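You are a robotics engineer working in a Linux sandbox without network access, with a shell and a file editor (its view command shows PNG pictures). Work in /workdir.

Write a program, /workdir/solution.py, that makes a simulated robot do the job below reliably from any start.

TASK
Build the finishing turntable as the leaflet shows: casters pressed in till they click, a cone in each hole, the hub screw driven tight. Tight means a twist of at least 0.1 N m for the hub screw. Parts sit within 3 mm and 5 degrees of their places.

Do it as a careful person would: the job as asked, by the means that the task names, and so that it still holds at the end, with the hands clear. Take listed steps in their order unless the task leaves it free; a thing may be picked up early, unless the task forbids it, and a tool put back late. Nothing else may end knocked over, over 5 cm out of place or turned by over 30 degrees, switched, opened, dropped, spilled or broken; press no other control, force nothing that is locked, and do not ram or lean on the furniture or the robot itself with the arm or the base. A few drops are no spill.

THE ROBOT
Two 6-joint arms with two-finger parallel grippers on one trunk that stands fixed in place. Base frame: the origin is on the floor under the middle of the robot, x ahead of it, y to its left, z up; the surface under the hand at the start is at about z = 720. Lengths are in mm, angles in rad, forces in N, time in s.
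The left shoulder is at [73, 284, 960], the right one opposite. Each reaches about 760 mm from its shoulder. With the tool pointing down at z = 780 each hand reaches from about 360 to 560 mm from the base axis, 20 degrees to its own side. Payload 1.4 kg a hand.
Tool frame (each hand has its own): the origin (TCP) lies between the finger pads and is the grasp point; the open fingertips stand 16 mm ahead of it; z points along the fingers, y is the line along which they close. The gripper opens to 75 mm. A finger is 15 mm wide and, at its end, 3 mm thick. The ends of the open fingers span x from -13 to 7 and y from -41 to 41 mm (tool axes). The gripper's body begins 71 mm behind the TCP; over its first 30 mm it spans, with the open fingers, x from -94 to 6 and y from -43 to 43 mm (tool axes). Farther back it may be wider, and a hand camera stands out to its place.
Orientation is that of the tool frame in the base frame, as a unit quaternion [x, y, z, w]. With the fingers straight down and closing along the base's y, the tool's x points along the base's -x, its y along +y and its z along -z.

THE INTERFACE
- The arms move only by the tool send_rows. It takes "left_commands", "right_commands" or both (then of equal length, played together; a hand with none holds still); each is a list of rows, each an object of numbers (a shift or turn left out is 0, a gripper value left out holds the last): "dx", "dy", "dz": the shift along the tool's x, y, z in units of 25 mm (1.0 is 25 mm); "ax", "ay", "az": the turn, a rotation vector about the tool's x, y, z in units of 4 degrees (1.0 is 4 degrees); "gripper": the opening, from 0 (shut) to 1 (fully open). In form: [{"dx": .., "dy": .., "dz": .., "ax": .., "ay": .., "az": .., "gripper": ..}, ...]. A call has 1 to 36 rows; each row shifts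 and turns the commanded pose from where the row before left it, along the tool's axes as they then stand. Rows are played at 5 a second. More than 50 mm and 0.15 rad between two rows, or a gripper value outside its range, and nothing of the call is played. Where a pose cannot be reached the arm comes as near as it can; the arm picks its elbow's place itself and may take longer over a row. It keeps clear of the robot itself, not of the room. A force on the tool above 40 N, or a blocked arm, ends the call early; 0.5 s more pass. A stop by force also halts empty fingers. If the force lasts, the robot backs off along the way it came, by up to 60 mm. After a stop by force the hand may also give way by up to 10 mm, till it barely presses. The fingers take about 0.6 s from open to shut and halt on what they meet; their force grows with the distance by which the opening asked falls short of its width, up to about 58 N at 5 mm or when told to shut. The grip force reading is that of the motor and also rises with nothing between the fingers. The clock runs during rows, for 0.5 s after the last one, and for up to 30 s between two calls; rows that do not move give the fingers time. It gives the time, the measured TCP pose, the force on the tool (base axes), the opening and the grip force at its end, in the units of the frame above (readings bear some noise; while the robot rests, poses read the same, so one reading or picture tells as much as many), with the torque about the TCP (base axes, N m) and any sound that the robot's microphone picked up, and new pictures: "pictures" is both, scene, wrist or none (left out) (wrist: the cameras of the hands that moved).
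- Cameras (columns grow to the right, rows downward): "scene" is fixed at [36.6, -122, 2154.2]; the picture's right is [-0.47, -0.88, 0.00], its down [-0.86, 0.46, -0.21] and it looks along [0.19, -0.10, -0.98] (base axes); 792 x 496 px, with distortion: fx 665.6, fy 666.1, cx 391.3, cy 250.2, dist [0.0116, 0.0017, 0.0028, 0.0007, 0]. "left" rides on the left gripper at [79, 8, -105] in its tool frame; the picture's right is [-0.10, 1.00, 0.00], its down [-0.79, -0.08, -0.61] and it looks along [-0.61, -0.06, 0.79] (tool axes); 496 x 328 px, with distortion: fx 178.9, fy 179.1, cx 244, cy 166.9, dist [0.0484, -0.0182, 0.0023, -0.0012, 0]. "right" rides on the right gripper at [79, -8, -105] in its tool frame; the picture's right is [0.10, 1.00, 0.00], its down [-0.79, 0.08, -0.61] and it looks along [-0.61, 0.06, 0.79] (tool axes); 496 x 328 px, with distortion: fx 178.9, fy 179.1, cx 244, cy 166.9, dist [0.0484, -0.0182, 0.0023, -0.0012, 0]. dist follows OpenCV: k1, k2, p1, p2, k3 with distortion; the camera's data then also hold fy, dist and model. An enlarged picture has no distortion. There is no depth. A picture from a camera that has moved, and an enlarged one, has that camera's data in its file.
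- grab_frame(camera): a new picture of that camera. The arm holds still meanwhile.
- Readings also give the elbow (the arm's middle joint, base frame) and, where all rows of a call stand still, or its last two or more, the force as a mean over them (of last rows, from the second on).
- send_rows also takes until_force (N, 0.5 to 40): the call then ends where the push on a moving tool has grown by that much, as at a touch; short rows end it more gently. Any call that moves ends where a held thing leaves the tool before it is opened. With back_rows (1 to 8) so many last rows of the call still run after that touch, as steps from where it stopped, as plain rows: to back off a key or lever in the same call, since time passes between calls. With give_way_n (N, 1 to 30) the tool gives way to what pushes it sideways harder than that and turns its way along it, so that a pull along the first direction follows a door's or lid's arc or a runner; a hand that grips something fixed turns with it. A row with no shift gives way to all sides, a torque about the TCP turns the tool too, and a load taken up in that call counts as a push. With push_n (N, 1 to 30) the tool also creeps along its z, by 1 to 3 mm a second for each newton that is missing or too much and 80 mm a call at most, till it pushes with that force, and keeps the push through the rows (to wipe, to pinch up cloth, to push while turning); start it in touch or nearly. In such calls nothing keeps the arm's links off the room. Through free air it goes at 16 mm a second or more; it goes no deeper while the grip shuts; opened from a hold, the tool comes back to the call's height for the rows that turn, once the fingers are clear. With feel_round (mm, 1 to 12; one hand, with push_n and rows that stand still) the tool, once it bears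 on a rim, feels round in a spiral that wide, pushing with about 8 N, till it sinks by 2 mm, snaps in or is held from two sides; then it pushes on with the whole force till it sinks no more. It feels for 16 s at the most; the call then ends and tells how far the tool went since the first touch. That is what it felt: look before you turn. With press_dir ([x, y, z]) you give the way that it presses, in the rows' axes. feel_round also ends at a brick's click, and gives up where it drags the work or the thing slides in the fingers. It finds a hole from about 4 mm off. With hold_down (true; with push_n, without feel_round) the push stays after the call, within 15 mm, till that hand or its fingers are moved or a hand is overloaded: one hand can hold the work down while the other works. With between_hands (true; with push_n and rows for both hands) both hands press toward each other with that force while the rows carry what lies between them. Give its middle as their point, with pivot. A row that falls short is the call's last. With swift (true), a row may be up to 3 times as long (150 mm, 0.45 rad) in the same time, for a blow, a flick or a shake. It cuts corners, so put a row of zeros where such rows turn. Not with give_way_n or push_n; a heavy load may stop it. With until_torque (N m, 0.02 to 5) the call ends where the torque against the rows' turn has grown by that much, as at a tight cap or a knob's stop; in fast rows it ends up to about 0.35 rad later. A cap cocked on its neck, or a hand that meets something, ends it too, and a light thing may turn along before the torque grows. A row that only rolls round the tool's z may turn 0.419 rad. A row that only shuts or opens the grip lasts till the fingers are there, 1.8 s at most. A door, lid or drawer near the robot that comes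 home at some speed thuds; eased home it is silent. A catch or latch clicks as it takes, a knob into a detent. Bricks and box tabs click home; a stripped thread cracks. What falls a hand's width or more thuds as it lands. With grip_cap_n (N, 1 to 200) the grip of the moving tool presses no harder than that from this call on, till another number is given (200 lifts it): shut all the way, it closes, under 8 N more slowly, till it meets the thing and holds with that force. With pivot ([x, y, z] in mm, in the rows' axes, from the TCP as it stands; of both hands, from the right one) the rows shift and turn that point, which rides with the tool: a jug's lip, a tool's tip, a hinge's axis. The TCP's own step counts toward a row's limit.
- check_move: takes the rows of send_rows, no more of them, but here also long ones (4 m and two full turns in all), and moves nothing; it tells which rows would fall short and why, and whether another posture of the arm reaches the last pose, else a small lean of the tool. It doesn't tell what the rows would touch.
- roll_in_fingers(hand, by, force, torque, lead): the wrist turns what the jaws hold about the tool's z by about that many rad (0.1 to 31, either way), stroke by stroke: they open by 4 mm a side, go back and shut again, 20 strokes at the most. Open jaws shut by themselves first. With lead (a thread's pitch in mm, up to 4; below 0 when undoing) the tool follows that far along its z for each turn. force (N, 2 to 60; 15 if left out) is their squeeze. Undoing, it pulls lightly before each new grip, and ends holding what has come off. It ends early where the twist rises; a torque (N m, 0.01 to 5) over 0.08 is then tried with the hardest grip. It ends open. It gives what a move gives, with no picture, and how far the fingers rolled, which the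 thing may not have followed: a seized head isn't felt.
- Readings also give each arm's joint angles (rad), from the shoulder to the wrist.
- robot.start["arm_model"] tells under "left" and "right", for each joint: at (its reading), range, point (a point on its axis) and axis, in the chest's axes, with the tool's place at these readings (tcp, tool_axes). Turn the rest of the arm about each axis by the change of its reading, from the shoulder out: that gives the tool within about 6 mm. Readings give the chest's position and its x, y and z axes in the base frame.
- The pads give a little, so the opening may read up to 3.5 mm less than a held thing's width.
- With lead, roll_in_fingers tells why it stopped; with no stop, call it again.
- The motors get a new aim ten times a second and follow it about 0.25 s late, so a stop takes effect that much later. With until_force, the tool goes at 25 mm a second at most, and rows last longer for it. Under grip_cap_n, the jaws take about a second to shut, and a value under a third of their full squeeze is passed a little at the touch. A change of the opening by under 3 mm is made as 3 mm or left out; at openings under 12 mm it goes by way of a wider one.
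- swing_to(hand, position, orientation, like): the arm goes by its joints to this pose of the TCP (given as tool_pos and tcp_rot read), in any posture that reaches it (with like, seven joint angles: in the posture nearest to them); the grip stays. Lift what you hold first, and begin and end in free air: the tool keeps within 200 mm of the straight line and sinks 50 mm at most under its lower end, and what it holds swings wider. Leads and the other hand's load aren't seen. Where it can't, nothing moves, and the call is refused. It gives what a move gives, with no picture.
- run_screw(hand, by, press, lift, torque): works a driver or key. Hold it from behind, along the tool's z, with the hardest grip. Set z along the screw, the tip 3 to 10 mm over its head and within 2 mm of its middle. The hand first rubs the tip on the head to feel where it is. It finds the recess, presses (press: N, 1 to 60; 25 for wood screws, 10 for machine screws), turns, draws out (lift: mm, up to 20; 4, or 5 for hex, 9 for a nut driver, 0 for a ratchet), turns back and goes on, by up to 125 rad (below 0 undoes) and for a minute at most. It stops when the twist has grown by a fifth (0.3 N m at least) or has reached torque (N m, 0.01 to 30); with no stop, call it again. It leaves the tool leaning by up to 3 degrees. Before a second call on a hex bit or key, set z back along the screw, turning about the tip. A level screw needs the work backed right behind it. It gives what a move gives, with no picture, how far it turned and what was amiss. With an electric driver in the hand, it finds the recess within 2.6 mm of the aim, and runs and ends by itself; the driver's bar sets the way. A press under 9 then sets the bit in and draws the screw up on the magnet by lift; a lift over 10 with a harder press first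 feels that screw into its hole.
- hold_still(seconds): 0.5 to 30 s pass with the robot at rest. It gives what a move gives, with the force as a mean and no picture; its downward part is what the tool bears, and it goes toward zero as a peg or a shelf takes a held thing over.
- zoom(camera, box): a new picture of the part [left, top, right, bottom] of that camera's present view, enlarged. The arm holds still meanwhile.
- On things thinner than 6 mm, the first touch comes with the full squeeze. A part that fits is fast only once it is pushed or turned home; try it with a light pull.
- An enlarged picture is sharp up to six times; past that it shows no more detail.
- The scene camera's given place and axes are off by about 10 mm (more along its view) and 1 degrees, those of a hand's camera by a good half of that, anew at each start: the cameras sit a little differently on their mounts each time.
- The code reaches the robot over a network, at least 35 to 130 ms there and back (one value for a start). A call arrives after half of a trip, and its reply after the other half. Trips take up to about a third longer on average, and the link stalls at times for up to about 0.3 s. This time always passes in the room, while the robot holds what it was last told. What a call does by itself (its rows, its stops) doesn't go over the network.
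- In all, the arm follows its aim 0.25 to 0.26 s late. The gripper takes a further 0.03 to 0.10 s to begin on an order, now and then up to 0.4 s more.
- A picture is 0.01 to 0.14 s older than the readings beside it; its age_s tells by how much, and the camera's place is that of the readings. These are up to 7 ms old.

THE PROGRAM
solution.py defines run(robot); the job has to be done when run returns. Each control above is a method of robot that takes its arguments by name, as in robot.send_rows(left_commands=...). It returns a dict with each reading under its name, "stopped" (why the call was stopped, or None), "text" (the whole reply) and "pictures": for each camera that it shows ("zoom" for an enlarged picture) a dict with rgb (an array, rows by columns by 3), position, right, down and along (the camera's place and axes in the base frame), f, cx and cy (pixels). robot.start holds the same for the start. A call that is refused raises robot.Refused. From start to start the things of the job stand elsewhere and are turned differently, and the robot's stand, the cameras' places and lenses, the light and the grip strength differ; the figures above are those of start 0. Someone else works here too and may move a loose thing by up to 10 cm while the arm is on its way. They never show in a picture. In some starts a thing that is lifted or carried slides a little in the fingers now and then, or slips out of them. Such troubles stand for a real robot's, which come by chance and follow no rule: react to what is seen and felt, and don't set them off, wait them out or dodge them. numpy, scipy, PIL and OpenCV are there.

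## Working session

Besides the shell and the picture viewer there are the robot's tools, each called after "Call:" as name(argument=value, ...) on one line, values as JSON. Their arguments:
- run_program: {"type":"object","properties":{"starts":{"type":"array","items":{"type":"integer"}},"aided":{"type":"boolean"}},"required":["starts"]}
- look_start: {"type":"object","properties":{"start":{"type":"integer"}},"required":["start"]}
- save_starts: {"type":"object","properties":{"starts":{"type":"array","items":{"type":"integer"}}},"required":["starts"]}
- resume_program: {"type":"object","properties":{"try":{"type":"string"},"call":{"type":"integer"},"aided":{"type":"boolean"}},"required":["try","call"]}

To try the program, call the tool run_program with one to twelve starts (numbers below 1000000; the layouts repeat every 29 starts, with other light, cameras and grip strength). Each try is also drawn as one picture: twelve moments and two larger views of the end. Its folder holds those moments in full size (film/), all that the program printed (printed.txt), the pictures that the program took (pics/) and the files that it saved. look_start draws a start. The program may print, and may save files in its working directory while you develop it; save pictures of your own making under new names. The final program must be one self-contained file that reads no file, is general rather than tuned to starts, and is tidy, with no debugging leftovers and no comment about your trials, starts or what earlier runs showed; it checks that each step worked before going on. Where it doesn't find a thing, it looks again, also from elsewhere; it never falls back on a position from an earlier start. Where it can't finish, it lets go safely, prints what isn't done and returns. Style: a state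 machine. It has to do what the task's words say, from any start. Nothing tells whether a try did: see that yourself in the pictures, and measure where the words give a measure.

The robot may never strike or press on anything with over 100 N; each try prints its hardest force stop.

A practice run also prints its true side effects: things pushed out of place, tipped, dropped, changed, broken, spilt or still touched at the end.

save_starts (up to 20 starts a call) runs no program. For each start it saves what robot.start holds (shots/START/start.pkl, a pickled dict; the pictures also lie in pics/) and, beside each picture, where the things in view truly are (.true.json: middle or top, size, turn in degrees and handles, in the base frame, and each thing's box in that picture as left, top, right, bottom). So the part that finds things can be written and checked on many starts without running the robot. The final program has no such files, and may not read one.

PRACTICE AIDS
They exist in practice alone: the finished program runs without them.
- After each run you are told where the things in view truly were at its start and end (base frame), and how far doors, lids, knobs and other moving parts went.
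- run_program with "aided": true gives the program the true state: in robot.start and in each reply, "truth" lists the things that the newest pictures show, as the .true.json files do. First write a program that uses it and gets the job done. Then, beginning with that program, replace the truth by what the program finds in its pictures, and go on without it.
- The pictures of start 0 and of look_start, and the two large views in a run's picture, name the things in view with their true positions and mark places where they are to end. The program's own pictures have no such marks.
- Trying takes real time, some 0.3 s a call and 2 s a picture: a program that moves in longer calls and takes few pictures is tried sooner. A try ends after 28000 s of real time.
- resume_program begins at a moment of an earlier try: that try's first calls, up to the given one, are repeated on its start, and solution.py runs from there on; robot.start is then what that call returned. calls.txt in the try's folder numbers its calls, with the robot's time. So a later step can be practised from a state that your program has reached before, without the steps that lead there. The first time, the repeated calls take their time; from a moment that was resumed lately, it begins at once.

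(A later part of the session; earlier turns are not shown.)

View /workdir/view/a.png

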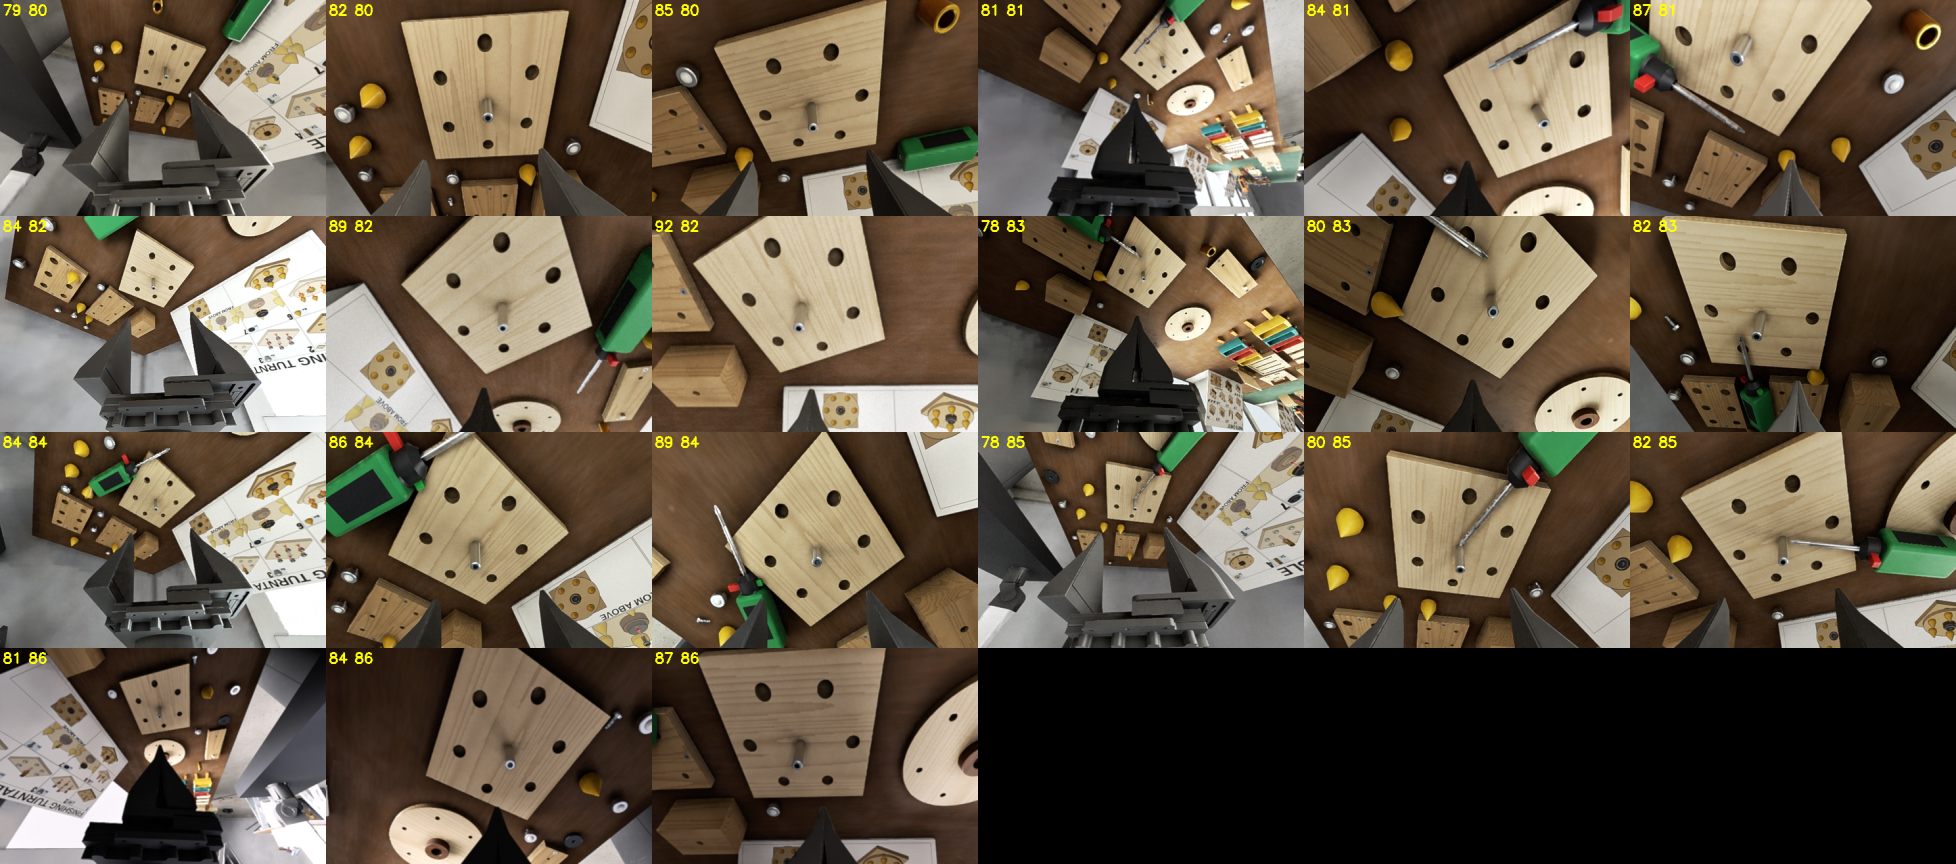

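```bash
cd /workdir; ls; wc -l src/*; cat build.py; cat dev/drop.py dev/short.py
```

```text
an1.py
an2.py
bak
batch
build.py
calls29.pkl
checks.pkl
data.py
dev
devtools.py
e.py
e1.py
e2.py
edit.py
exp
kin.py
l.py
lag.npy
lint.py
mock.log
mock.py
mont.py
o.sh
o1.txt
o2.txt
p1.py
p2.py
p3.py
p4.py
pics
resume.txt
runs
s.py
shots
show.py
sl.sh
snap.py
solution.py
src
start0
sum41.py
t1.py
t10.py
t11.py
t12.py
t13.py
t14.py
t15.py
t16.py
t17.py
t18.py
t19.py
t2.py
t20.py
t21.py
t22.py
t23.py
t24.py
t25.py
t26.py
t27.py
t28.py
t29.py
t3.py
t30.py
t31.py
t32.py
t33.py
t34.py
t35.py
t36.py
t37.py
t38.py
t39.py
t4.py
t40.py
t41.out
t41.py
t42.py
t43.py
t44.py
t45.py
t46.py
t47.py
t48.py
t49.py
t5.py
t50.py
t51.py
t52.py
t53.py
t54.py
t55.py
t56.py
t57.py
t58.py
t59.py
t6.py
t60.py
t61.py
t62.py
t63.py
t64.py
t65.py
t66.py
t67.py
t68.py
t69.py
t7.py
t70.py
t71.py
t72.py
t73.py
t74.py
t75.py
t76.py
t77.py
t78.py
t79.py
t7b.py
t8.py
t80.py
t81.py
t82.py
t83.py
t84.py
t85.py
t86.py
t87.py
t9.py
t90.py
t91.py
t92.py
t93.py
t94.py
t95.py
truths.pkl
v.py
view
w.py
   165 src/a_geometry.py
   265 src/c_view.py
   302 src/d_shapes.py
   171 src/e_calibration.py
   187 src/f_plates.py
   223 src/g_arm.py
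   230 src/h_scene.py
   201 src/i_parts.py
   152 src/j_pilot.py
   251 src/k_hand.py
   258 src/l_cell.py
   107 src/m_plan.py
   651 src/n_job.py
  3163 total
import sys,glob
from devtools import source
s=source()
if len(sys.argv)>1: s+='\n\n'+open('dev/rec.py').read()+''.join('\n\n'+open(f).read() for f in sys.argv[1:])
open('solution.py','w').write(s); compile(s,'solution.py','exec'); print(len(s.split('\n')),'lines')
# ---- dev: let go of held things on purpose, to practise the recovery
def dropper(job,robot,S,plan):
    send=Recorder.__getattr__(robot,'send_rows'); rng=np.random.default_rng(int(_os.getcwd().split('start')[-1].split('_')[0])+7)
    plan=plan(rng); print('DROPS',plan)
    def mine(**k):
        (key,rows),=k.items(); arm=job.cell.arms[key[:-9]]
        name=arm.held and arm.held.shape.name
        if name in plan and len(rows)>=8 and 'dx' in rows[0] and S['state'] not in ('DRIVE','RECOVER','GIVE_UP') and sum(abs(r.get(c,0)) for r in rows for c in ('dx','dy','dz'))>0.5:
            plan[name][0]-=1
            if plan[name][0]<0:
                plan[name].pop(0)
                if not plan[name]: del plan[name]
                n=int(rng.integers(6,len(rows)+1)); send(**{key:rows[:n]})
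                send(**{key:[{'gripper':min(1,(arm.opening+10)/75)},{'dx':0},{'dx':0},{'dx':0}]})
                r=send(**{key:[{'gripper':0},{'dx':0},{'dx':0},{'dx':0}]})
                print('INJECTED',name,S['state'],'row',n,'of',len(rows),f0(r[arm.hand+'_tool_pos']),'w',r[arm.hand+'_grip_width'],r.get('heard'))
                return dict(r,stopped='the held thing left the tool')
        return send(**k)
    robot.send_rows=mine
# ---- dev: straight to the driver, and drop it
def PREPARE(job,robot,S):
    dropper(job,robot,S,lambda rng:{'driver':[int(rng.choice([0,1,1,1,2,2]))]})
    choose=Job.choose
    Job.screw_top=property(lambda j:j.scene.fixtures[BASE].pose@shift(z=83))
    def ch(j):
        j.filled=list(j.steps); j.reviews_due=0
        return choose(j)
    Job.choose=ch
    def seat_bit(j):
        arm=j.use(j.arm); move=cheapest(plan_driving(arm, arm.holding(), place(j.screw_top)))
        arm.hover(move.setting,22,26); arm.move(raised(arm.pose,-15),6); j.tight=True
        arm.move(raised(arm.pose,22),8)
        return State.RETURN_DRIVER
    Job.seat_bit=seat_bit
    def give_up(j):
        views=[]
        try:
            for a in j.cell.arms.values(): j.use(a).park()
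            v=j.cell.sight(j.last_seen,400,400,slant=15,margin=80)
            t=[t for t in robot.truth if 'screwdriver' in t['name']]; print('TRUTH',t)
            p=np.array(t[0]['centre'],float) if t else j.last_seen
            for _ in range(2): views.append(j.cell.sight(p,300,150,slant=22,unlike=views,apart=40,margin=60))
        except Exception: _tb.print_exc(file=_sys.stdout)
        return State.FINISH
    if not hasattr(Job,'find_driver'): Job.give_up=give_up
```

```bash
cd /workdir; cat src/n_job.py
```

```text
# ---------------------------------------------------------------- the job, as a state machine

class State(Enum):
    SURVEY = auto()
    CHOOSE = auto()
    SEARCH = auto()
    EXAMINE = auto()
    PLAN = auto()
    TAKE = auto()
    CARRY = auto()
    SET_DOWN = auto()
    INSERT = auto()
    STRAIGHTEN = auto()
    CLICK = auto()
    CHECK = auto()
    REVIEW = auto()
    FETCH_DRIVER = auto()
    SEAT_BIT = auto()
    DRIVE = auto()
    RETURN_DRIVER = auto()
    FINISH = auto()
    RECOVER = auto()
    GIVE_UP = auto()
    DONE = auto()


def leaflet(scene):
    """All seats, in the leaflet's order."""
    return ([Seat(scene, CASTER, BASE, (*hole, 11), 10, 10) for hole in BASE.holes]
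            + [Seat(scene, SLEEVE, BASE, (0, 0, 21), 46), Seat(scene, PLATTER, BASE, (0, 0, 35), 32)]
            + [Seat(scene, CONE, PLATTER, (*hole, 4), 8, 8) for hole in PLATTER.holes]
            + [Seat(scene, WASHER, PLATTER, (0, 0, 28.4), 3.6), Seat(scene, SCREW, PLATTER, (0, 0, 28), 9.4, 9.4)])


class Job:
    """Each state is a method of the same name that does one step, checks it, and gives the next state.
    Trouble in any of them leads to RECOVER."""

    PECKS = np.array([[(0, 0), (0, 0), (0, 0), (1, 0), (-1, 0), (0, 1), (0, -1)],
                      [(0, 0), (0, 0), (2, 0), (-2, 0), (1, 1), (-1, -1), (0, 0)],
                      [(0, 0), (1, -1), (-1, 1), (0, 2), (0, -2), (3, 0), (-3, 0)]])
    ABOVE_ALL = TABLE + 96
    BORE, THREAD, TIGHT = 5.5, 6.6, 0.35
    MOST_TROUBLES, MOST_STATES, MOST_SETBACKS, MOST_SECONDS = 45, 500, 6, 3600

    def __init__(self, robot):
        self.robot, self.cell = robot, Cell(robot)
        self.scene = self.cell.scene
        self.steps, self.filled = leaflet(self.scene), []
        self.cones, (self.washer, self.screw) = self.steps[-8:-2], self.steps[-2:]
        self.arm = self.part = self.move = self.unchecked = self.driver_home = None
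        self.places, self.setbacks, self.last_seen = [], [], np.array([450.0, -100.0, TABLE])
        self.states = self.troubles = self.sweeps = self.searches = self.attempts = self.detours = self.drives = self.reviews_due = 0
        self.tight = self.quitting = False
        self.driven = 0.0

    def run(self, state=State.SURVEY):
        while state is not State.DONE:
            self.states += 1
            state = self.step(State.GIVE_UP if self.is_spent() and not self.quitting else state)
        missing = [f"{count} {shape.name}(s) not fitted" for shape, count in Counter(seat.shape for seat in self.free).items()]
        missing += ["the hub screw isn't tight"] * (not self.tight)
        missing += ["the driver isn't back in its block"] * self.driver_is_out
        print("Not done: " + "; ".join(missing) if missing else "The turntable is built.")

    def step(self, state):
        try:
            return getattr(self, state.name.lower())()
        except Exception as trouble:
            print(f"{state.name}: {trouble}")
            self.troubles += 1
            if self.troubles > self.MOST_TROUBLES + 12:
                return State.DONE
            if state in (State.EXAMINE, State.PLAN, State.TAKE):
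                self.setbacks.append(self.part.middle)
            if state in (State.TAKE, State.INSERT, State.SET_DOWN, State.FETCH_DRIVER, State.DRIVE):
                self.arm.shunned.append(self.arm.q)
            return State.RECOVER

    def is_spent(self):
        seconds = max(arm.reply["time_s"] for arm in self.cell.arms.values())
        return self.troubles > self.MOST_TROUBLES or self.states > self.MOST_STATES or seconds > self.MOST_SECONDS

    @property
    def free(self):
        return [seat for seat in self.steps if seat not in self.filled]

    @property
    def seats(self):
        """The free seats of the leaflet's present step."""
        return [seat for seat in self.free if seat.shape is self.free[0].shape]

    @property
    def wanted(self):
        return Counter(seat.shape for seat in self.free if seat.shape is not PLATTER)

    @property
    def driver_is_out(self):
        return self.driver_home is not None and DRIVER not in self.scene.fixtures

    def use(self, arm):
        self.arm = arm
        self.cell.make_way(arm)
        return arm

    def setbacks_at(self, part):
        return sum(length(part.middle - place) < 20 for place in self.setbacks)

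    def fill(self, seat):
        """Count a seat as filled, and make a fresh start for the next one."""
        self.filled += [seat] * (seat not in self.filled)
        self.scene.fitted += [seat] * (seat not in self.scene.fitted and seat.shape is not PLATTER)
        self.searches = self.detours = 0
        for arm in self.cell.arms.values():
            arm.shunned = []

    def unfill(self, seat, offset=None):
        """Count the part at a seat, or off it by a pose in the seat's axes, as a loose one again."""
        print(f"the {seat.shape.name} doesn't sit in its place")
        self.filled = [other for other in self.filled if other is not seat]
        self.scene.fitted.remove(seat)
        self.part = Thing(seat.shape, seat.pose if offset is None else seat.pose @ offset, 2.0)
        self.scene.loose.append(self.part)

    def miss(self, part):
        """Note that a part is gone from where it was, so that the search for it begins there."""
        self.last_seen = part.middle * [1, 1, 0] + [0, 0, TABLE]
        self.places.insert(0, self.last_seen)

    def notice(self, views, near, radius):
        """Find the loose parts round a point. A cone that stands in one of the mounted platter's holes isn't loose."""
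        self.cell.notice(views, self.wanted, near, radius)
        if not self.cell.platter_is_mounted:
            return
        for part in [part for part in self.scene.loose if part.shape is CONE and tilt_of(part.pose) < 6]:
            foot = place(inverse(self.scene.fixtures[PLATTER].pose) @ part.pose)
            if abs(length(foot[:2]) - length(PLATTER.holes[0])) < 4 and abs(foot[2] - self.cones[0].foot[2]) < 3.5:
                self.scene.loose.remove(part)
                for seat in self.cones:
                    if length(seat.middle - part.middle) < 8:
                        self.fill(seat)

    # ------------------------------------------------------------ finding parts

    def survey(self):
        cell = self.cell
        if self.sweeps == 3:
            return State.GIVE_UP
        self.sweeps += 1
        for arm in cell.arms.values():
            arm.swing(arm.parked)
        cell.calibrate(cell.sweep(12 * (self.sweeps - 1)))
        cell.place_fixtures()
        if any(shape not in self.scene.fixtures for shape in (BASE, PLATTER, DRIVER)):
            return State.SURVEY
        cell.study_base()
        cell.place_fixtures()
        cell.notice(cell.survey, self.wanted, np.array([200.0, -130.0, TABLE]), 720, 0.15)
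        cell.survey = None
        return State.CHOOSE

    def choose(self):
        things = [*self.scene.loose, *self.scene.fixtures.values()] if self.free else []
        parts = [part for part in things if part.shape is self.free[0].shape and self.setbacks_at(part) < self.MOST_SETBACKS]
        if self.reviews_due and not any(part.shape is CONE for part in parts):
            return State.REVIEW
        if not self.free:
            return State.FINISH if self.tight else State.FETCH_DRIVER
        if not parts:
            return State.GIVE_UP if self.free[0].shape is PLATTER else State.SEARCH

        def difficulty(part):
            nearest = min((length(other.middle - part.middle) for other in self.scene.loose if other is not part), default=99)
            return 3 * self.setbacks_at(part) + (tilt_of(part.pose) > 20) + (nearest < 50) - part.agreement

        self.part = min(parts, key=difficulty)
        return State.EXAMINE

    def search(self):
        """Look closely at the next place where a missing part may lie: first where one was lost, then all over."""
        if not self.places:
            if self.searches == 2:
                return State.GIVE_UP
            self.searches, self.setbacks = self.searches + 1, []
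            spots = grid([280, 450, 620], np.arange(-700, 420, 170) + 60 * self.searches, [TABLE])
            self.places = [spot for spot in spots if self.scene.crowded_round(spot, 70) < 1]
        self.places.sort(key=lambda spot: length(spot - self.last_seen))
        target = self.places.pop(0)
        try:
            views = [self.cell.sight(target, 290, 170, slant=10 + 12 * (self.searches // 2))]
        except NoWay:
            return State.SEARCH
        views += [self.cell.arms[views[0].hand].look(spot, 80) for spot in target + grid([-60, 60], [-60, 60], [0])]
        self.notice(views, target, 150)
        return State.CHOOSE

    def examine(self):
        """Look closely at the chosen part and its neighbours. In front of the leaflet or the wall, a part may
        not stand out; the hand that takes it then has to bear out the earlier sighting."""
        cell, part, filled = self.cell, self.part, len(self.filled)
        if part.shape is PLATTER:
            if cell.levels[PLATTER] is None or not cell.track(PLATTER, cell.sight(part.middle, 280, 130, slant=15), 10):
                cell.refind(PLATTER)
            if not cell.platter_is_mounted:
                return State.PLAN
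            self.fill(self.seats[0])
            return State.CHOOSE
        found = self.find_again(part)
        if len(self.filled) > filled:
            return State.CHOOSE
        if found:
            self.part = found
            return State.PLAN
        if part.shape is not SCREW and part.agreement > 0.6 and self.setbacks_at(part) < 2 and self.scene.crowded_round(part.middle, 30):
            self.scene.loose.append(part)
            return State.PLAN
        self.setbacks += [part.middle] * 2
        if part.agreement < 0.5:
            return State.CHOOSE
        self.miss(part)
        return State.SEARCH

    def find_again(self, part):
        """A part as close views show it, or None. One view will do if it stands upright where it was expected."""
        views = []
        for slant in (28, 12):
            views.append(self.cell.sight(part.middle, 170, 55, slant=slant, unlike=views, apart=30, skip=[part, *self.scene.loose]))
            if len(views) == 2 or tilt_of(part.pose) < 5 and not self.setbacks_at(part):
                self.cell.adjust_trays(views, part.middle)
                self.notice(views, part.middle, 60)
                found = min((other for other in self.scene.loose if other.shape is part.shape),
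                            key=lambda other: length(other.middle - part.middle), default=None)
                gap = length(found.middle - part.middle) if found else np.inf
                if gap < 5 and tilt_of(found.pose) < 3 and found.agreement > 0.6:
                    break
        return found if gap < 30 else None

    def plan(self):
        cell, part = self.cell, self.part
        for desperate in (False, True):
            takings = {arm: arm.takings(part, desperate) for arm in cell.arms.values()}
            self.move = plan_move(cell, part, takings, self.seats, 5 * self.detours)
            if self.move and self.move.cost < DEAD_END:
                return State.TAKE
        raise Trouble(f"no hand can move the {part.shape.name} at {part.middle.round()}")

    # ------------------------------------------------------------ moving parts

    def take(self):
        arm, part, move = self.use(self.move.arm), self.part, self.move
        if part.shape is not PLATTER:
            part.pose = move.taking @ move.grasp
        offset = place(move.taking @ shift(*arm.FINGERTIPS)) - part.middle
        arm.hover(move.taking, 30, 40, arm.widest(move.taking, part, move.opening))
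        self.cell.follow_part(arm, part)
        arm.move(placed(move.taking, part.middle + offset + [0, 0, 3]) @ shift(*-arm.FINGERTIPS), 10)
        self.cell.follow_part(arm, part)
        for rounds in (5, 2, 2):
            arm.steer(part.middle + offset, arm.FINGERTIPS, (0.9, 0.8, 1.2), rounds)
            miss = length(place(arm.pose @ shift(*arm.FINGERTIPS)) - part.middle - offset)
            if miss < 3.5 or miss > 9:
                break
        if miss > 4.5:
            raise Trouble(f"the fingers don't get round the {part.shape.name}")
        arm.grip(part)
        self.attempts = 0
        if part.shape is SCREW and length(arm.foot - place(self.screw.pose)) < 8:
            return State.STRAIGHTEN
        arm.lift(30)
        return State.CARRY

    def carry(self):
        """Bring the held part over a free seat, or over a free spot of the table, as suits the way it is held."""
        cell, arm = self.cell, self.use(self.arm)
        support = arm.inspect()
        part, ways = Thing(arm.held.shape, arm.pose @ arm.held.pose), {arm: arm.holding()}
        tries = 0 if support < 0.3 else 1 if support < 0.53 and part.shape is CONE else len(self.PECKS)
        if self.attempts < tries and not self.quitting:
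            self.move = plan_move(cell, part, ways, self.seats, 5 * self.detours + 4)
        else:
            self.move = cheapest(detours(cell, part, ways, self.seats))
        self.move = self.move or plan_shedding(cell, arm)
        seat = self.move.seat
        if seat is None:
            arm.hover(self.move.setting, 30, 50)
            return State.SET_DOWN
        planned, plate = seat.middle, self.scene.fixtures[seat.plate]
        arm.hover(self.move.setting, seat.entry + 22, max(seat.entry + 22, self.ABOVE_ALL - seat.pose[2, 3]))
        if part.shape is PLATTER:
            view = cell.sight(plate.middle, 320, 130, slant=58, skip=[plate])
            there = cell.fit_plate(BASE, view, 8).support > 0.4
        else:
            view = arm.look(plate.middle, 130)
            there = cell.track(seat.plate, view, 10, 12)
        if not there:
            self.use(arm).park()
            cell.refind(seat.plate)
            return State.CARRY
        if part.shape is CONE and len(self.seats) > 1 and cone_votes(view, seat.pose) > 0.6:
            self.fill(seat)
            return State.CARRY
        return State.INSERT if length(seat.middle - planned) < 14 else State.CARRY

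    def set_down(self):
        arm = self.arm
        goal = self.move.setting @ arm.held.pose
        arm.approach(goal)
        arm.sink_to(goal[2, 3] - 3)
        self.part = arm.let_go()
        self.detours += 1
        if self.part.shape is PLATTER:
            self.cell.lay_platter(self.part.pose, TABLE)
        else:
            self.part.agreement = 2.0
            self.scene.loose.append(self.part)
        arm.rise(30, 25)
        return State.GIVE_UP if self.quitting else State.CHOOSE

    def insert(self):
        """Aim by sight, feel for the hole, and lower the part into it. Each touch beside the hole tells the rim's
        true height, and so sharpens the aim; at the hub, the part is set beside the hole first on purpose."""
        arm, seat = self.arm, self.move.seat
< truncated lines 323-340 >
... = rim - arm.foot[2]
                if depth > 3.5:
                    arm.approach(seat.mouth)
                    continue
            if depth < (1.0 if touch else 4.0):
                touch = self.learn_from_touch(seat)
            arm.sink_to((touch or rim) + arm.HOVER, rows=2)
        raise Trouble(f"the {seat.shape.name} didn't go into its seat")

    def lower(self, seat, touch):
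        """Lower the held part, and tell whether it has gone in far enough to be let go. A touch is the rim's felt height."""
        if self.arm.lower_into(seat.pose, 4) < (seat.entry - 12 if seat.shape is SLEEVE else 4):
            return True
        return touch is not None and seat.shape in (CASTER, CONE) and self.arm.foot[2] < touch - 3

    def start_screw(self, rim):
        """Feel for the post's hole with the screw, whose tip stays in the washer's bore below that rim;
        tells whether it stands deep enough to be let go."""
        arm, point, sunk = self.arm, place(self.arm.held.pose), self.arm.foot[2]
        arm.relax()
        way, spot = arm.sinking(point)[0], np.r_[arm.foot[:2], rim - self.BORE]
        against = unit(way * [-1, -1, 0])
        for along, across in ((1, 0), (1, 1), (1, -1), (2, 0), (0, 1), (0, -1), (1, 0)):
            if arm.foot[2] < rim - self.BORE - 1.8:
                break
            arm.steer(spot + along * against + across * np.cross(against, [0, 0, 1]) - 4 * way, point, (0.7, 0.35, 0.35), 3)
            arm.sink_to(spot[2], 0.022, 6)
            sunk = arm.foot[2]
            arm.relax()
        return min(sunk + 0.5, arm.foot[2]) < rim - 4

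    def straighten(self):
        """Set the screw upright where it leans in the washer, and start it anew; drawn out, it would lift the washer."""
        arm = self.arm
        arm.sink_to(arm.foot[2], 0.022)
        arm.relax()
        rim = arm.foot[2] + self.BORE
        arm.move(arm.upright_at(placed(self.screw.pose, arm.foot + [0, 0, 2])), 6)
        if self.start_screw(rim):
            return self.release(self.screw)
        arm.lift(30)
        return State.CARRY

    def follow_seat(self, seat):
        """Follow a seat's plate with the holding hand's camera, unless the held platter hides it."""
        return seat.shape is PLATTER or self.cell.track(seat.plate, self.arm.look(self.scene.fixtures[seat.plate].middle, 130))

    def learn_from_touch(self, seat):
        """See how the held part, which stands on the seat's rim, lies to the seat; gives the height of its foot."""
        self.arm.inspect()
        if seat.shape is PLATTER:
            self.cell.relate_platter(self.arm, seat.foot[2] + seat.entry)
        elif self.follow_seat(seat):
            self.arm.touch_at(seat.mouth[2, 3])
        return self.arm.foot[2]

    def release(self, seat):
        arm, self.unchecked = self.arm, seat
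        part = arm.let_go()
        if seat.shape is PLATTER:
            self.cell.lay_platter(part.pose, self.cell.MOUNTED)
        else:
            self.scene.fitted.append(seat)
        arm.rise(30, 25)
        return State.CLICK if seat.shape is CASTER else State.CHECK

    def click(self):
        """Press a caster home with the shut fingertips, harder and harder till it clicks."""
        seat = self.unchecked
        for _ in range(3):
            if self.has_clicked():
                break
            push = cheapest(plan_push(arm, place(seat.pose @ shift(z=CASTER.height + 2))) for arm in self.cell.arms.values())
            arm = self.use(push.arm)
            arm.hover(push.pose, 12, 16, 0)
            if not self.cell.track(BASE, arm.look(self.scene.fixtures[BASE].middle, 130), 8):
                self.cell.refind(BASE)
                return State.CLICK
            top, way = place(seat.pose @ shift(z=CASTER.height + 2)), arm.sinking(arm.FINGERTIPS)[0]
            arm.move(placed(push.pose, top - arm.HOVER * way) @ shift(*-arm.FINGERTIPS), 12)
            arm.steer(top - arm.HOVER * way, arm.FINGERTIPS, (4.0, 0.8, 0.6))
            arm.sink(arm.FINGERTIPS, place(arm.pose @ shift(*arm.FINGERTIPS))[2] - top[2], 0.012)
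            for force in (12, 6, 6, 6):
                if not self.has_clicked() and place(arm.pose @ shift(*arm.FINGERTIPS))[2] > top[2] - 9:
                    arm.press([0, 0, -force], arm.FINGERTIPS, force / 12)
            arm.relax()
            arm.rise(25, 25)
        return self.conclude(self.has_clicked())

    def has_clicked(self):
        return any("snap" in arm.sounds for arm in self.cell.arms.values())

    def check(self):
        """See that the part just set in sits in its place."""
        cell, seat, platter = self.cell, self.unchecked, self.scene.fixtures[PLATTER]
        if seat.shape is PLATTER:
            if not cell.track(PLATTER, cell.sight(seat.middle, 260, 130, slant=20, skip=[platter]), 6):
                cell.refind(PLATTER)
            return self.conclude(True)
        if seat.shape is CONE:
            view, self.reviews_due = self.arm.look(platter.middle, 130), 3
            if cell.track(PLATTER, view, 8) and cone_votes(view, seat.pose) > 0.3:
                return self.conclude(True)
            self.conclude(True)
            return State.REVIEW
        (offset,) = cell.look_into([seat])
        return self.conclude(seat.holds(offset), offset)

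    def conclude(self, filled, offset=None):
        """Count the seat just worked on as filled, or its part as a loose one again, which may have been seen off it."""
        seat, self.unchecked = self.unchecked, None
        for arm in self.cell.arms.values():
            arm.sounds = []
        if filled:
            self.fill(seat)
            return State.CHOOSE
        self.unfill(seat, offset)
        return State.EXAMINE if offset is None else State.PLAN

    def review(self):
        """See which of the platter's holes truly have their cones."""
        self.reviews_due -= 1
        for seat, offset in zip(self.cones, self.cell.look_into(self.cones)):
            if seat.holds(offset) and seat not in self.filled:
                self.fill(seat)
            elif not seat.holds(offset) and seat in self.filled:
                self.unfill(seat, offset)
        self.reviews_due = 0
        return State.CHOOSE

    # ------------------------------------------------------------ the hub screw

    @property
    def screw_pose(self):
        return self.screw.pose @ shift(z=-self.driven)

    @property
    def screw_top(self):
        return self.screw_pose @ shift(z=SCREW.height)

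    def fetch_driver(self):
        driver = self.scene.fixtures[DRIVER]
        self.move = cheapest(move for arm in self.cell.arms.values()
                             for move in plan_driving(arm, driver_takings(arm, driver), place(self.screw_top)))
        if self.move is None:
            print("no hand can bring the driver to the screw")
            return State.GIVE_UP
        arm = self.use(self.move.arm)
        arm.travel(arm.joints(self.move.taking @ shift(z=-DRIVER.APPROACH)), self.move.opening)
        fit = fit_pose(DRIVER, driver.pose, [arm.look(driver.middle + [0, 0, 20], 130)], spread_matrix((1, 1, 5), (3, 3, 2)), (6, 3, 1.5, 1))
        if fit.support < 0.3:
            self.cell.refind_driver()
            raise Trouble("the driver wasn't in front of the hand")
        driver.pose = fit.pose
        T = driver.pose @ inverse(self.move.grasp)
        arm.move(T, 15)
        arm.steer(place(T), (0, 0, 0), 1.2)
        self.driver_home = driver.pose
        arm.grip(driver)
        arm.move(raised(arm.pose, DRIVER.DRAW), 10)
        return State.SEAT_BIT

    def seat_bit(self):
        """Lower the bit into the screw's recess, watched from two sides by the other hand. Each miss tells how far
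        the bit drifts on its way down."""
        cell, arm = self.cell, self.use(self.arm)
        self.drives += 1
        move = cheapest(plan_driving(arm, arm.holding(), place(self.screw_top)))
        if move is None or self.drives > 5:
            return State.GIVE_UP
        arm.hover(move.setting, 22, 26)
        posts = []
        for _ in range(2):
            posts.append(cell.sight(place(self.screw_top), 220, 130, slant=65, unlike=posts, apart=70, skip=[self.screw]))
        if cell.fit_plate(PLATTER, posts[-1], 8, 6).support < 0.3:
            self.use(arm).park()
            cell.refind(PLATTER)
            return State.SEAT_BIT
        top, posts, drift, landing = self.screw_top, [view.q for view in posts], np.zeros(2), None
        for look in range(30):
            posts.reverse()
            miss = self.watch_bit(posts, 6 if look else 16) - place(top)
            if miss[2] < -1.4 and length(miss[:2]) < 2.0:
                return State.DRIVE
            if landing is None and miss[2] < 11:
                landing = (miss + arm.sinking(place(arm.held.pose))[0] * max(miss[2], 0))[:2] + drift
                if length(landing) < 1.4:
                    arm.sink_to(top[2, 3] - 4)
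                    arm.relax()
                    arm.press([0, 0, -5], place(arm.held.pose), 0.8)
                    continue
            elif landing is not None:
                drift = (drift + 0.5 * (miss[:2] - landing).clip(-2, 2)).clip(-2, 2)
            if miss[2] < 2:
                arm.relax()
                arm.sink_to(top[2, 3] + arm.HOVER)
            arm.aim(shift(*-drift) @ top, 0.7)
            landing = None
        raise Trouble("the bit didn't go into the recess")

    def watch_bit(self, posts, span):
        """The place of the bit's tip, up to a span (mm) off its reckoned one, as seen from some joint angles of the other arm."""
        arm, watcher, views = self.arm, self.cell.other(self.arm), []
        for q in posts:
            if abs(q - watcher.q).max() > 0.05:
                watcher.travel(q)
            views.append(watcher.look(place(self.screw_top) + [0, 0, 45], 75))
            if pin(views[-1], HEAD, self.screw_pose, [(WASHER, self.washer.pose)]) < 0.3:
                raise Trouble("the screw's head isn't to be seen")
        arm.read(watcher.reply)
        tip, support = find_bit(views, arm.pose @ arm.held.pose, span)
        if support < 0.35:
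            raise Trouble("the driver's bit isn't to be seen")
        arm.held.pose = inverse(arm.pose) @ tip
        return place(tip)

    def drive(self):
        """Press the driver, which starts it, and follow the screw down till it resists or the clutch clicks."""
        arm, point = self.arm, place(self.arm.held.pose)
        start, arm.sounds = arm.foot[2], []
        down = arm.joints(raised(arm.pose, -0.3)) - arm.joints(arm.pose)
        arm.relax()
        arm.press([0, 0, -15], point, 1.0)
        idle = arm.twist
        for spell in range(42):
            arm.send([arm.order + down * (spell < 20)] * 4)
            resists = "click" in arm.sounds or abs(arm.twist - idle) > self.TIGHT
            if resists:
                break
            if spell in (23, 31):
                arm.press([0, 0, -2.5], point, 0.5)
        arm.relax()
        self.driven = float(np.clip(self.driven + start - arm.foot[2], 0, self.THREAD))
        self.tight = resists and self.driven > self.THREAD / 2
        arm.move(raised(arm.pose, 22), 8)
        return State.RETURN_DRIVER if self.tight else State.SEAT_BIT

    def return_driver(self):
        """Feel for the block's hole with the bit, first by sight and then in ever wider rings, and lower the driver into it."""
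        arm = self.use(self.arm)
        mouth = placed(self.driver_home, [*place(self.driver_home)[:2], TABLE + BLOCK.thickness])
        arm.hover(mouth @ inverse(arm.held.pose), 12, 25)
        for tried, offset in enumerate(np.r_[np.zeros((4, 3)), ring(5, 0, 6), ring(10, 0, 11), ring(15, 0, 16)]):
            arm.aim(shift(*offset) @ mouth, 1.0)
            arm.sink_to(mouth[2, 3] - 20)
            if arm.foot[2] < mouth[2, 3] - 3 and arm.lower_into(raised(mouth, -30), 10) < 16:
                self.use(arm).move(arm.upright_at(placed(mouth, [*arm.foot[:2], DRIVER.REST - 2])), 10)
                break
            if tried < 3:
                self.cell.relate_bit(arm, mouth)
            mouth[2, 3] = max(mouth[2, 3], arm.foot[2])
            arm.sink_to(mouth[2, 3] + 2 * arm.HOVER)
        if arm.foot[2] > DRIVER.REST + 25:
            raise Trouble("the bit didn't go into the block")
        arm.let_go(arm.FULL_OPENING)
        self.scene.set_fixture(DRIVER, self.driver_home)
        self.reviews_due = 3
        arm.move(arm.pose @ shift(z=-DRIVER.APPROACH), 15)
        return State.GIVE_UP if self.quitting else State.CHOOSE

    # ------------------------------------------------------------ endings

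    def finish(self):
        """Take the hands clear."""
        for arm in self.cell.arms.values():
            self.use(arm).park()
        return State.DONE

    def recover(self):
        """Find out what the hands still hold, lift them clear, and take up the job where it makes sense."""
        if self.cell.survey is not None:
            return State.GIVE_UP if self.quitting else State.SURVEY
        for arm in self.cell.arms.values():
            arm.rest(2)
            if arm.has_lost():
                lost, arm.held = Thing(arm.held.shape, arm.pose @ arm.held.pose), None
                print(f"the {lost.shape.name} has slipped out of the {arm.hand} hand")
                self.miss(lost)
                if lost.shape is PLATTER:
                    self.cell.lay_platter(placed(np.eye(4), self.last_seen), None)
            lowest = min(arm.pose[2, 3], arm.foot[2] + 15 if arm.held else np.inf)
            if lowest < self.ABOVE_ALL:
                arm.relax()
                arm.rest(3, None if arm.held else max(arm.opening, self.move.opening if self.move else 0))
                arm.lift(self.ABOVE_ALL + 10 - lowest)
        if self.quitting or self.driver_is_out and not self.arm.held:
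            return State.GIVE_UP
        if self.arm and self.arm.held:
            if self.arm.held.shape is DRIVER:
                return State.RETURN_DRIVER if self.tight else State.SEAT_BIT
            return State.CARRY
        if self.unchecked:
            return State.CLICK if self.unchecked.shape is CASTER else State.CHECK
        return State.CHOOSE

    def give_up(self):
        """Put down what is held: in its place or on a free spot, and failing that, gently where it is."""
        if not self.quitting:
            self.quitting, self.troubles = True, self.MOST_TROUBLES
        arm = self.arm
        if arm and arm.held:
            if self.troubles < self.MOST_TROUBLES + 6:
                return State.RETURN_DRIVER if arm.held.shape is DRIVER else State.CARRY
            points = np.concatenate(arm.held.shape.hulls(arm.pose @ arm.held.pose))
            arm.follow(arm.joints(straight(arm.pose, raised(arm.pose, (self.scene.ground_at(points) - points[:, 2]).max()), 10)))
            arm.let_go(arm.FULL_OPENING)
            arm.rise(60)
        return State.FINISH


def run(robot):
    Job(robot).run()
```

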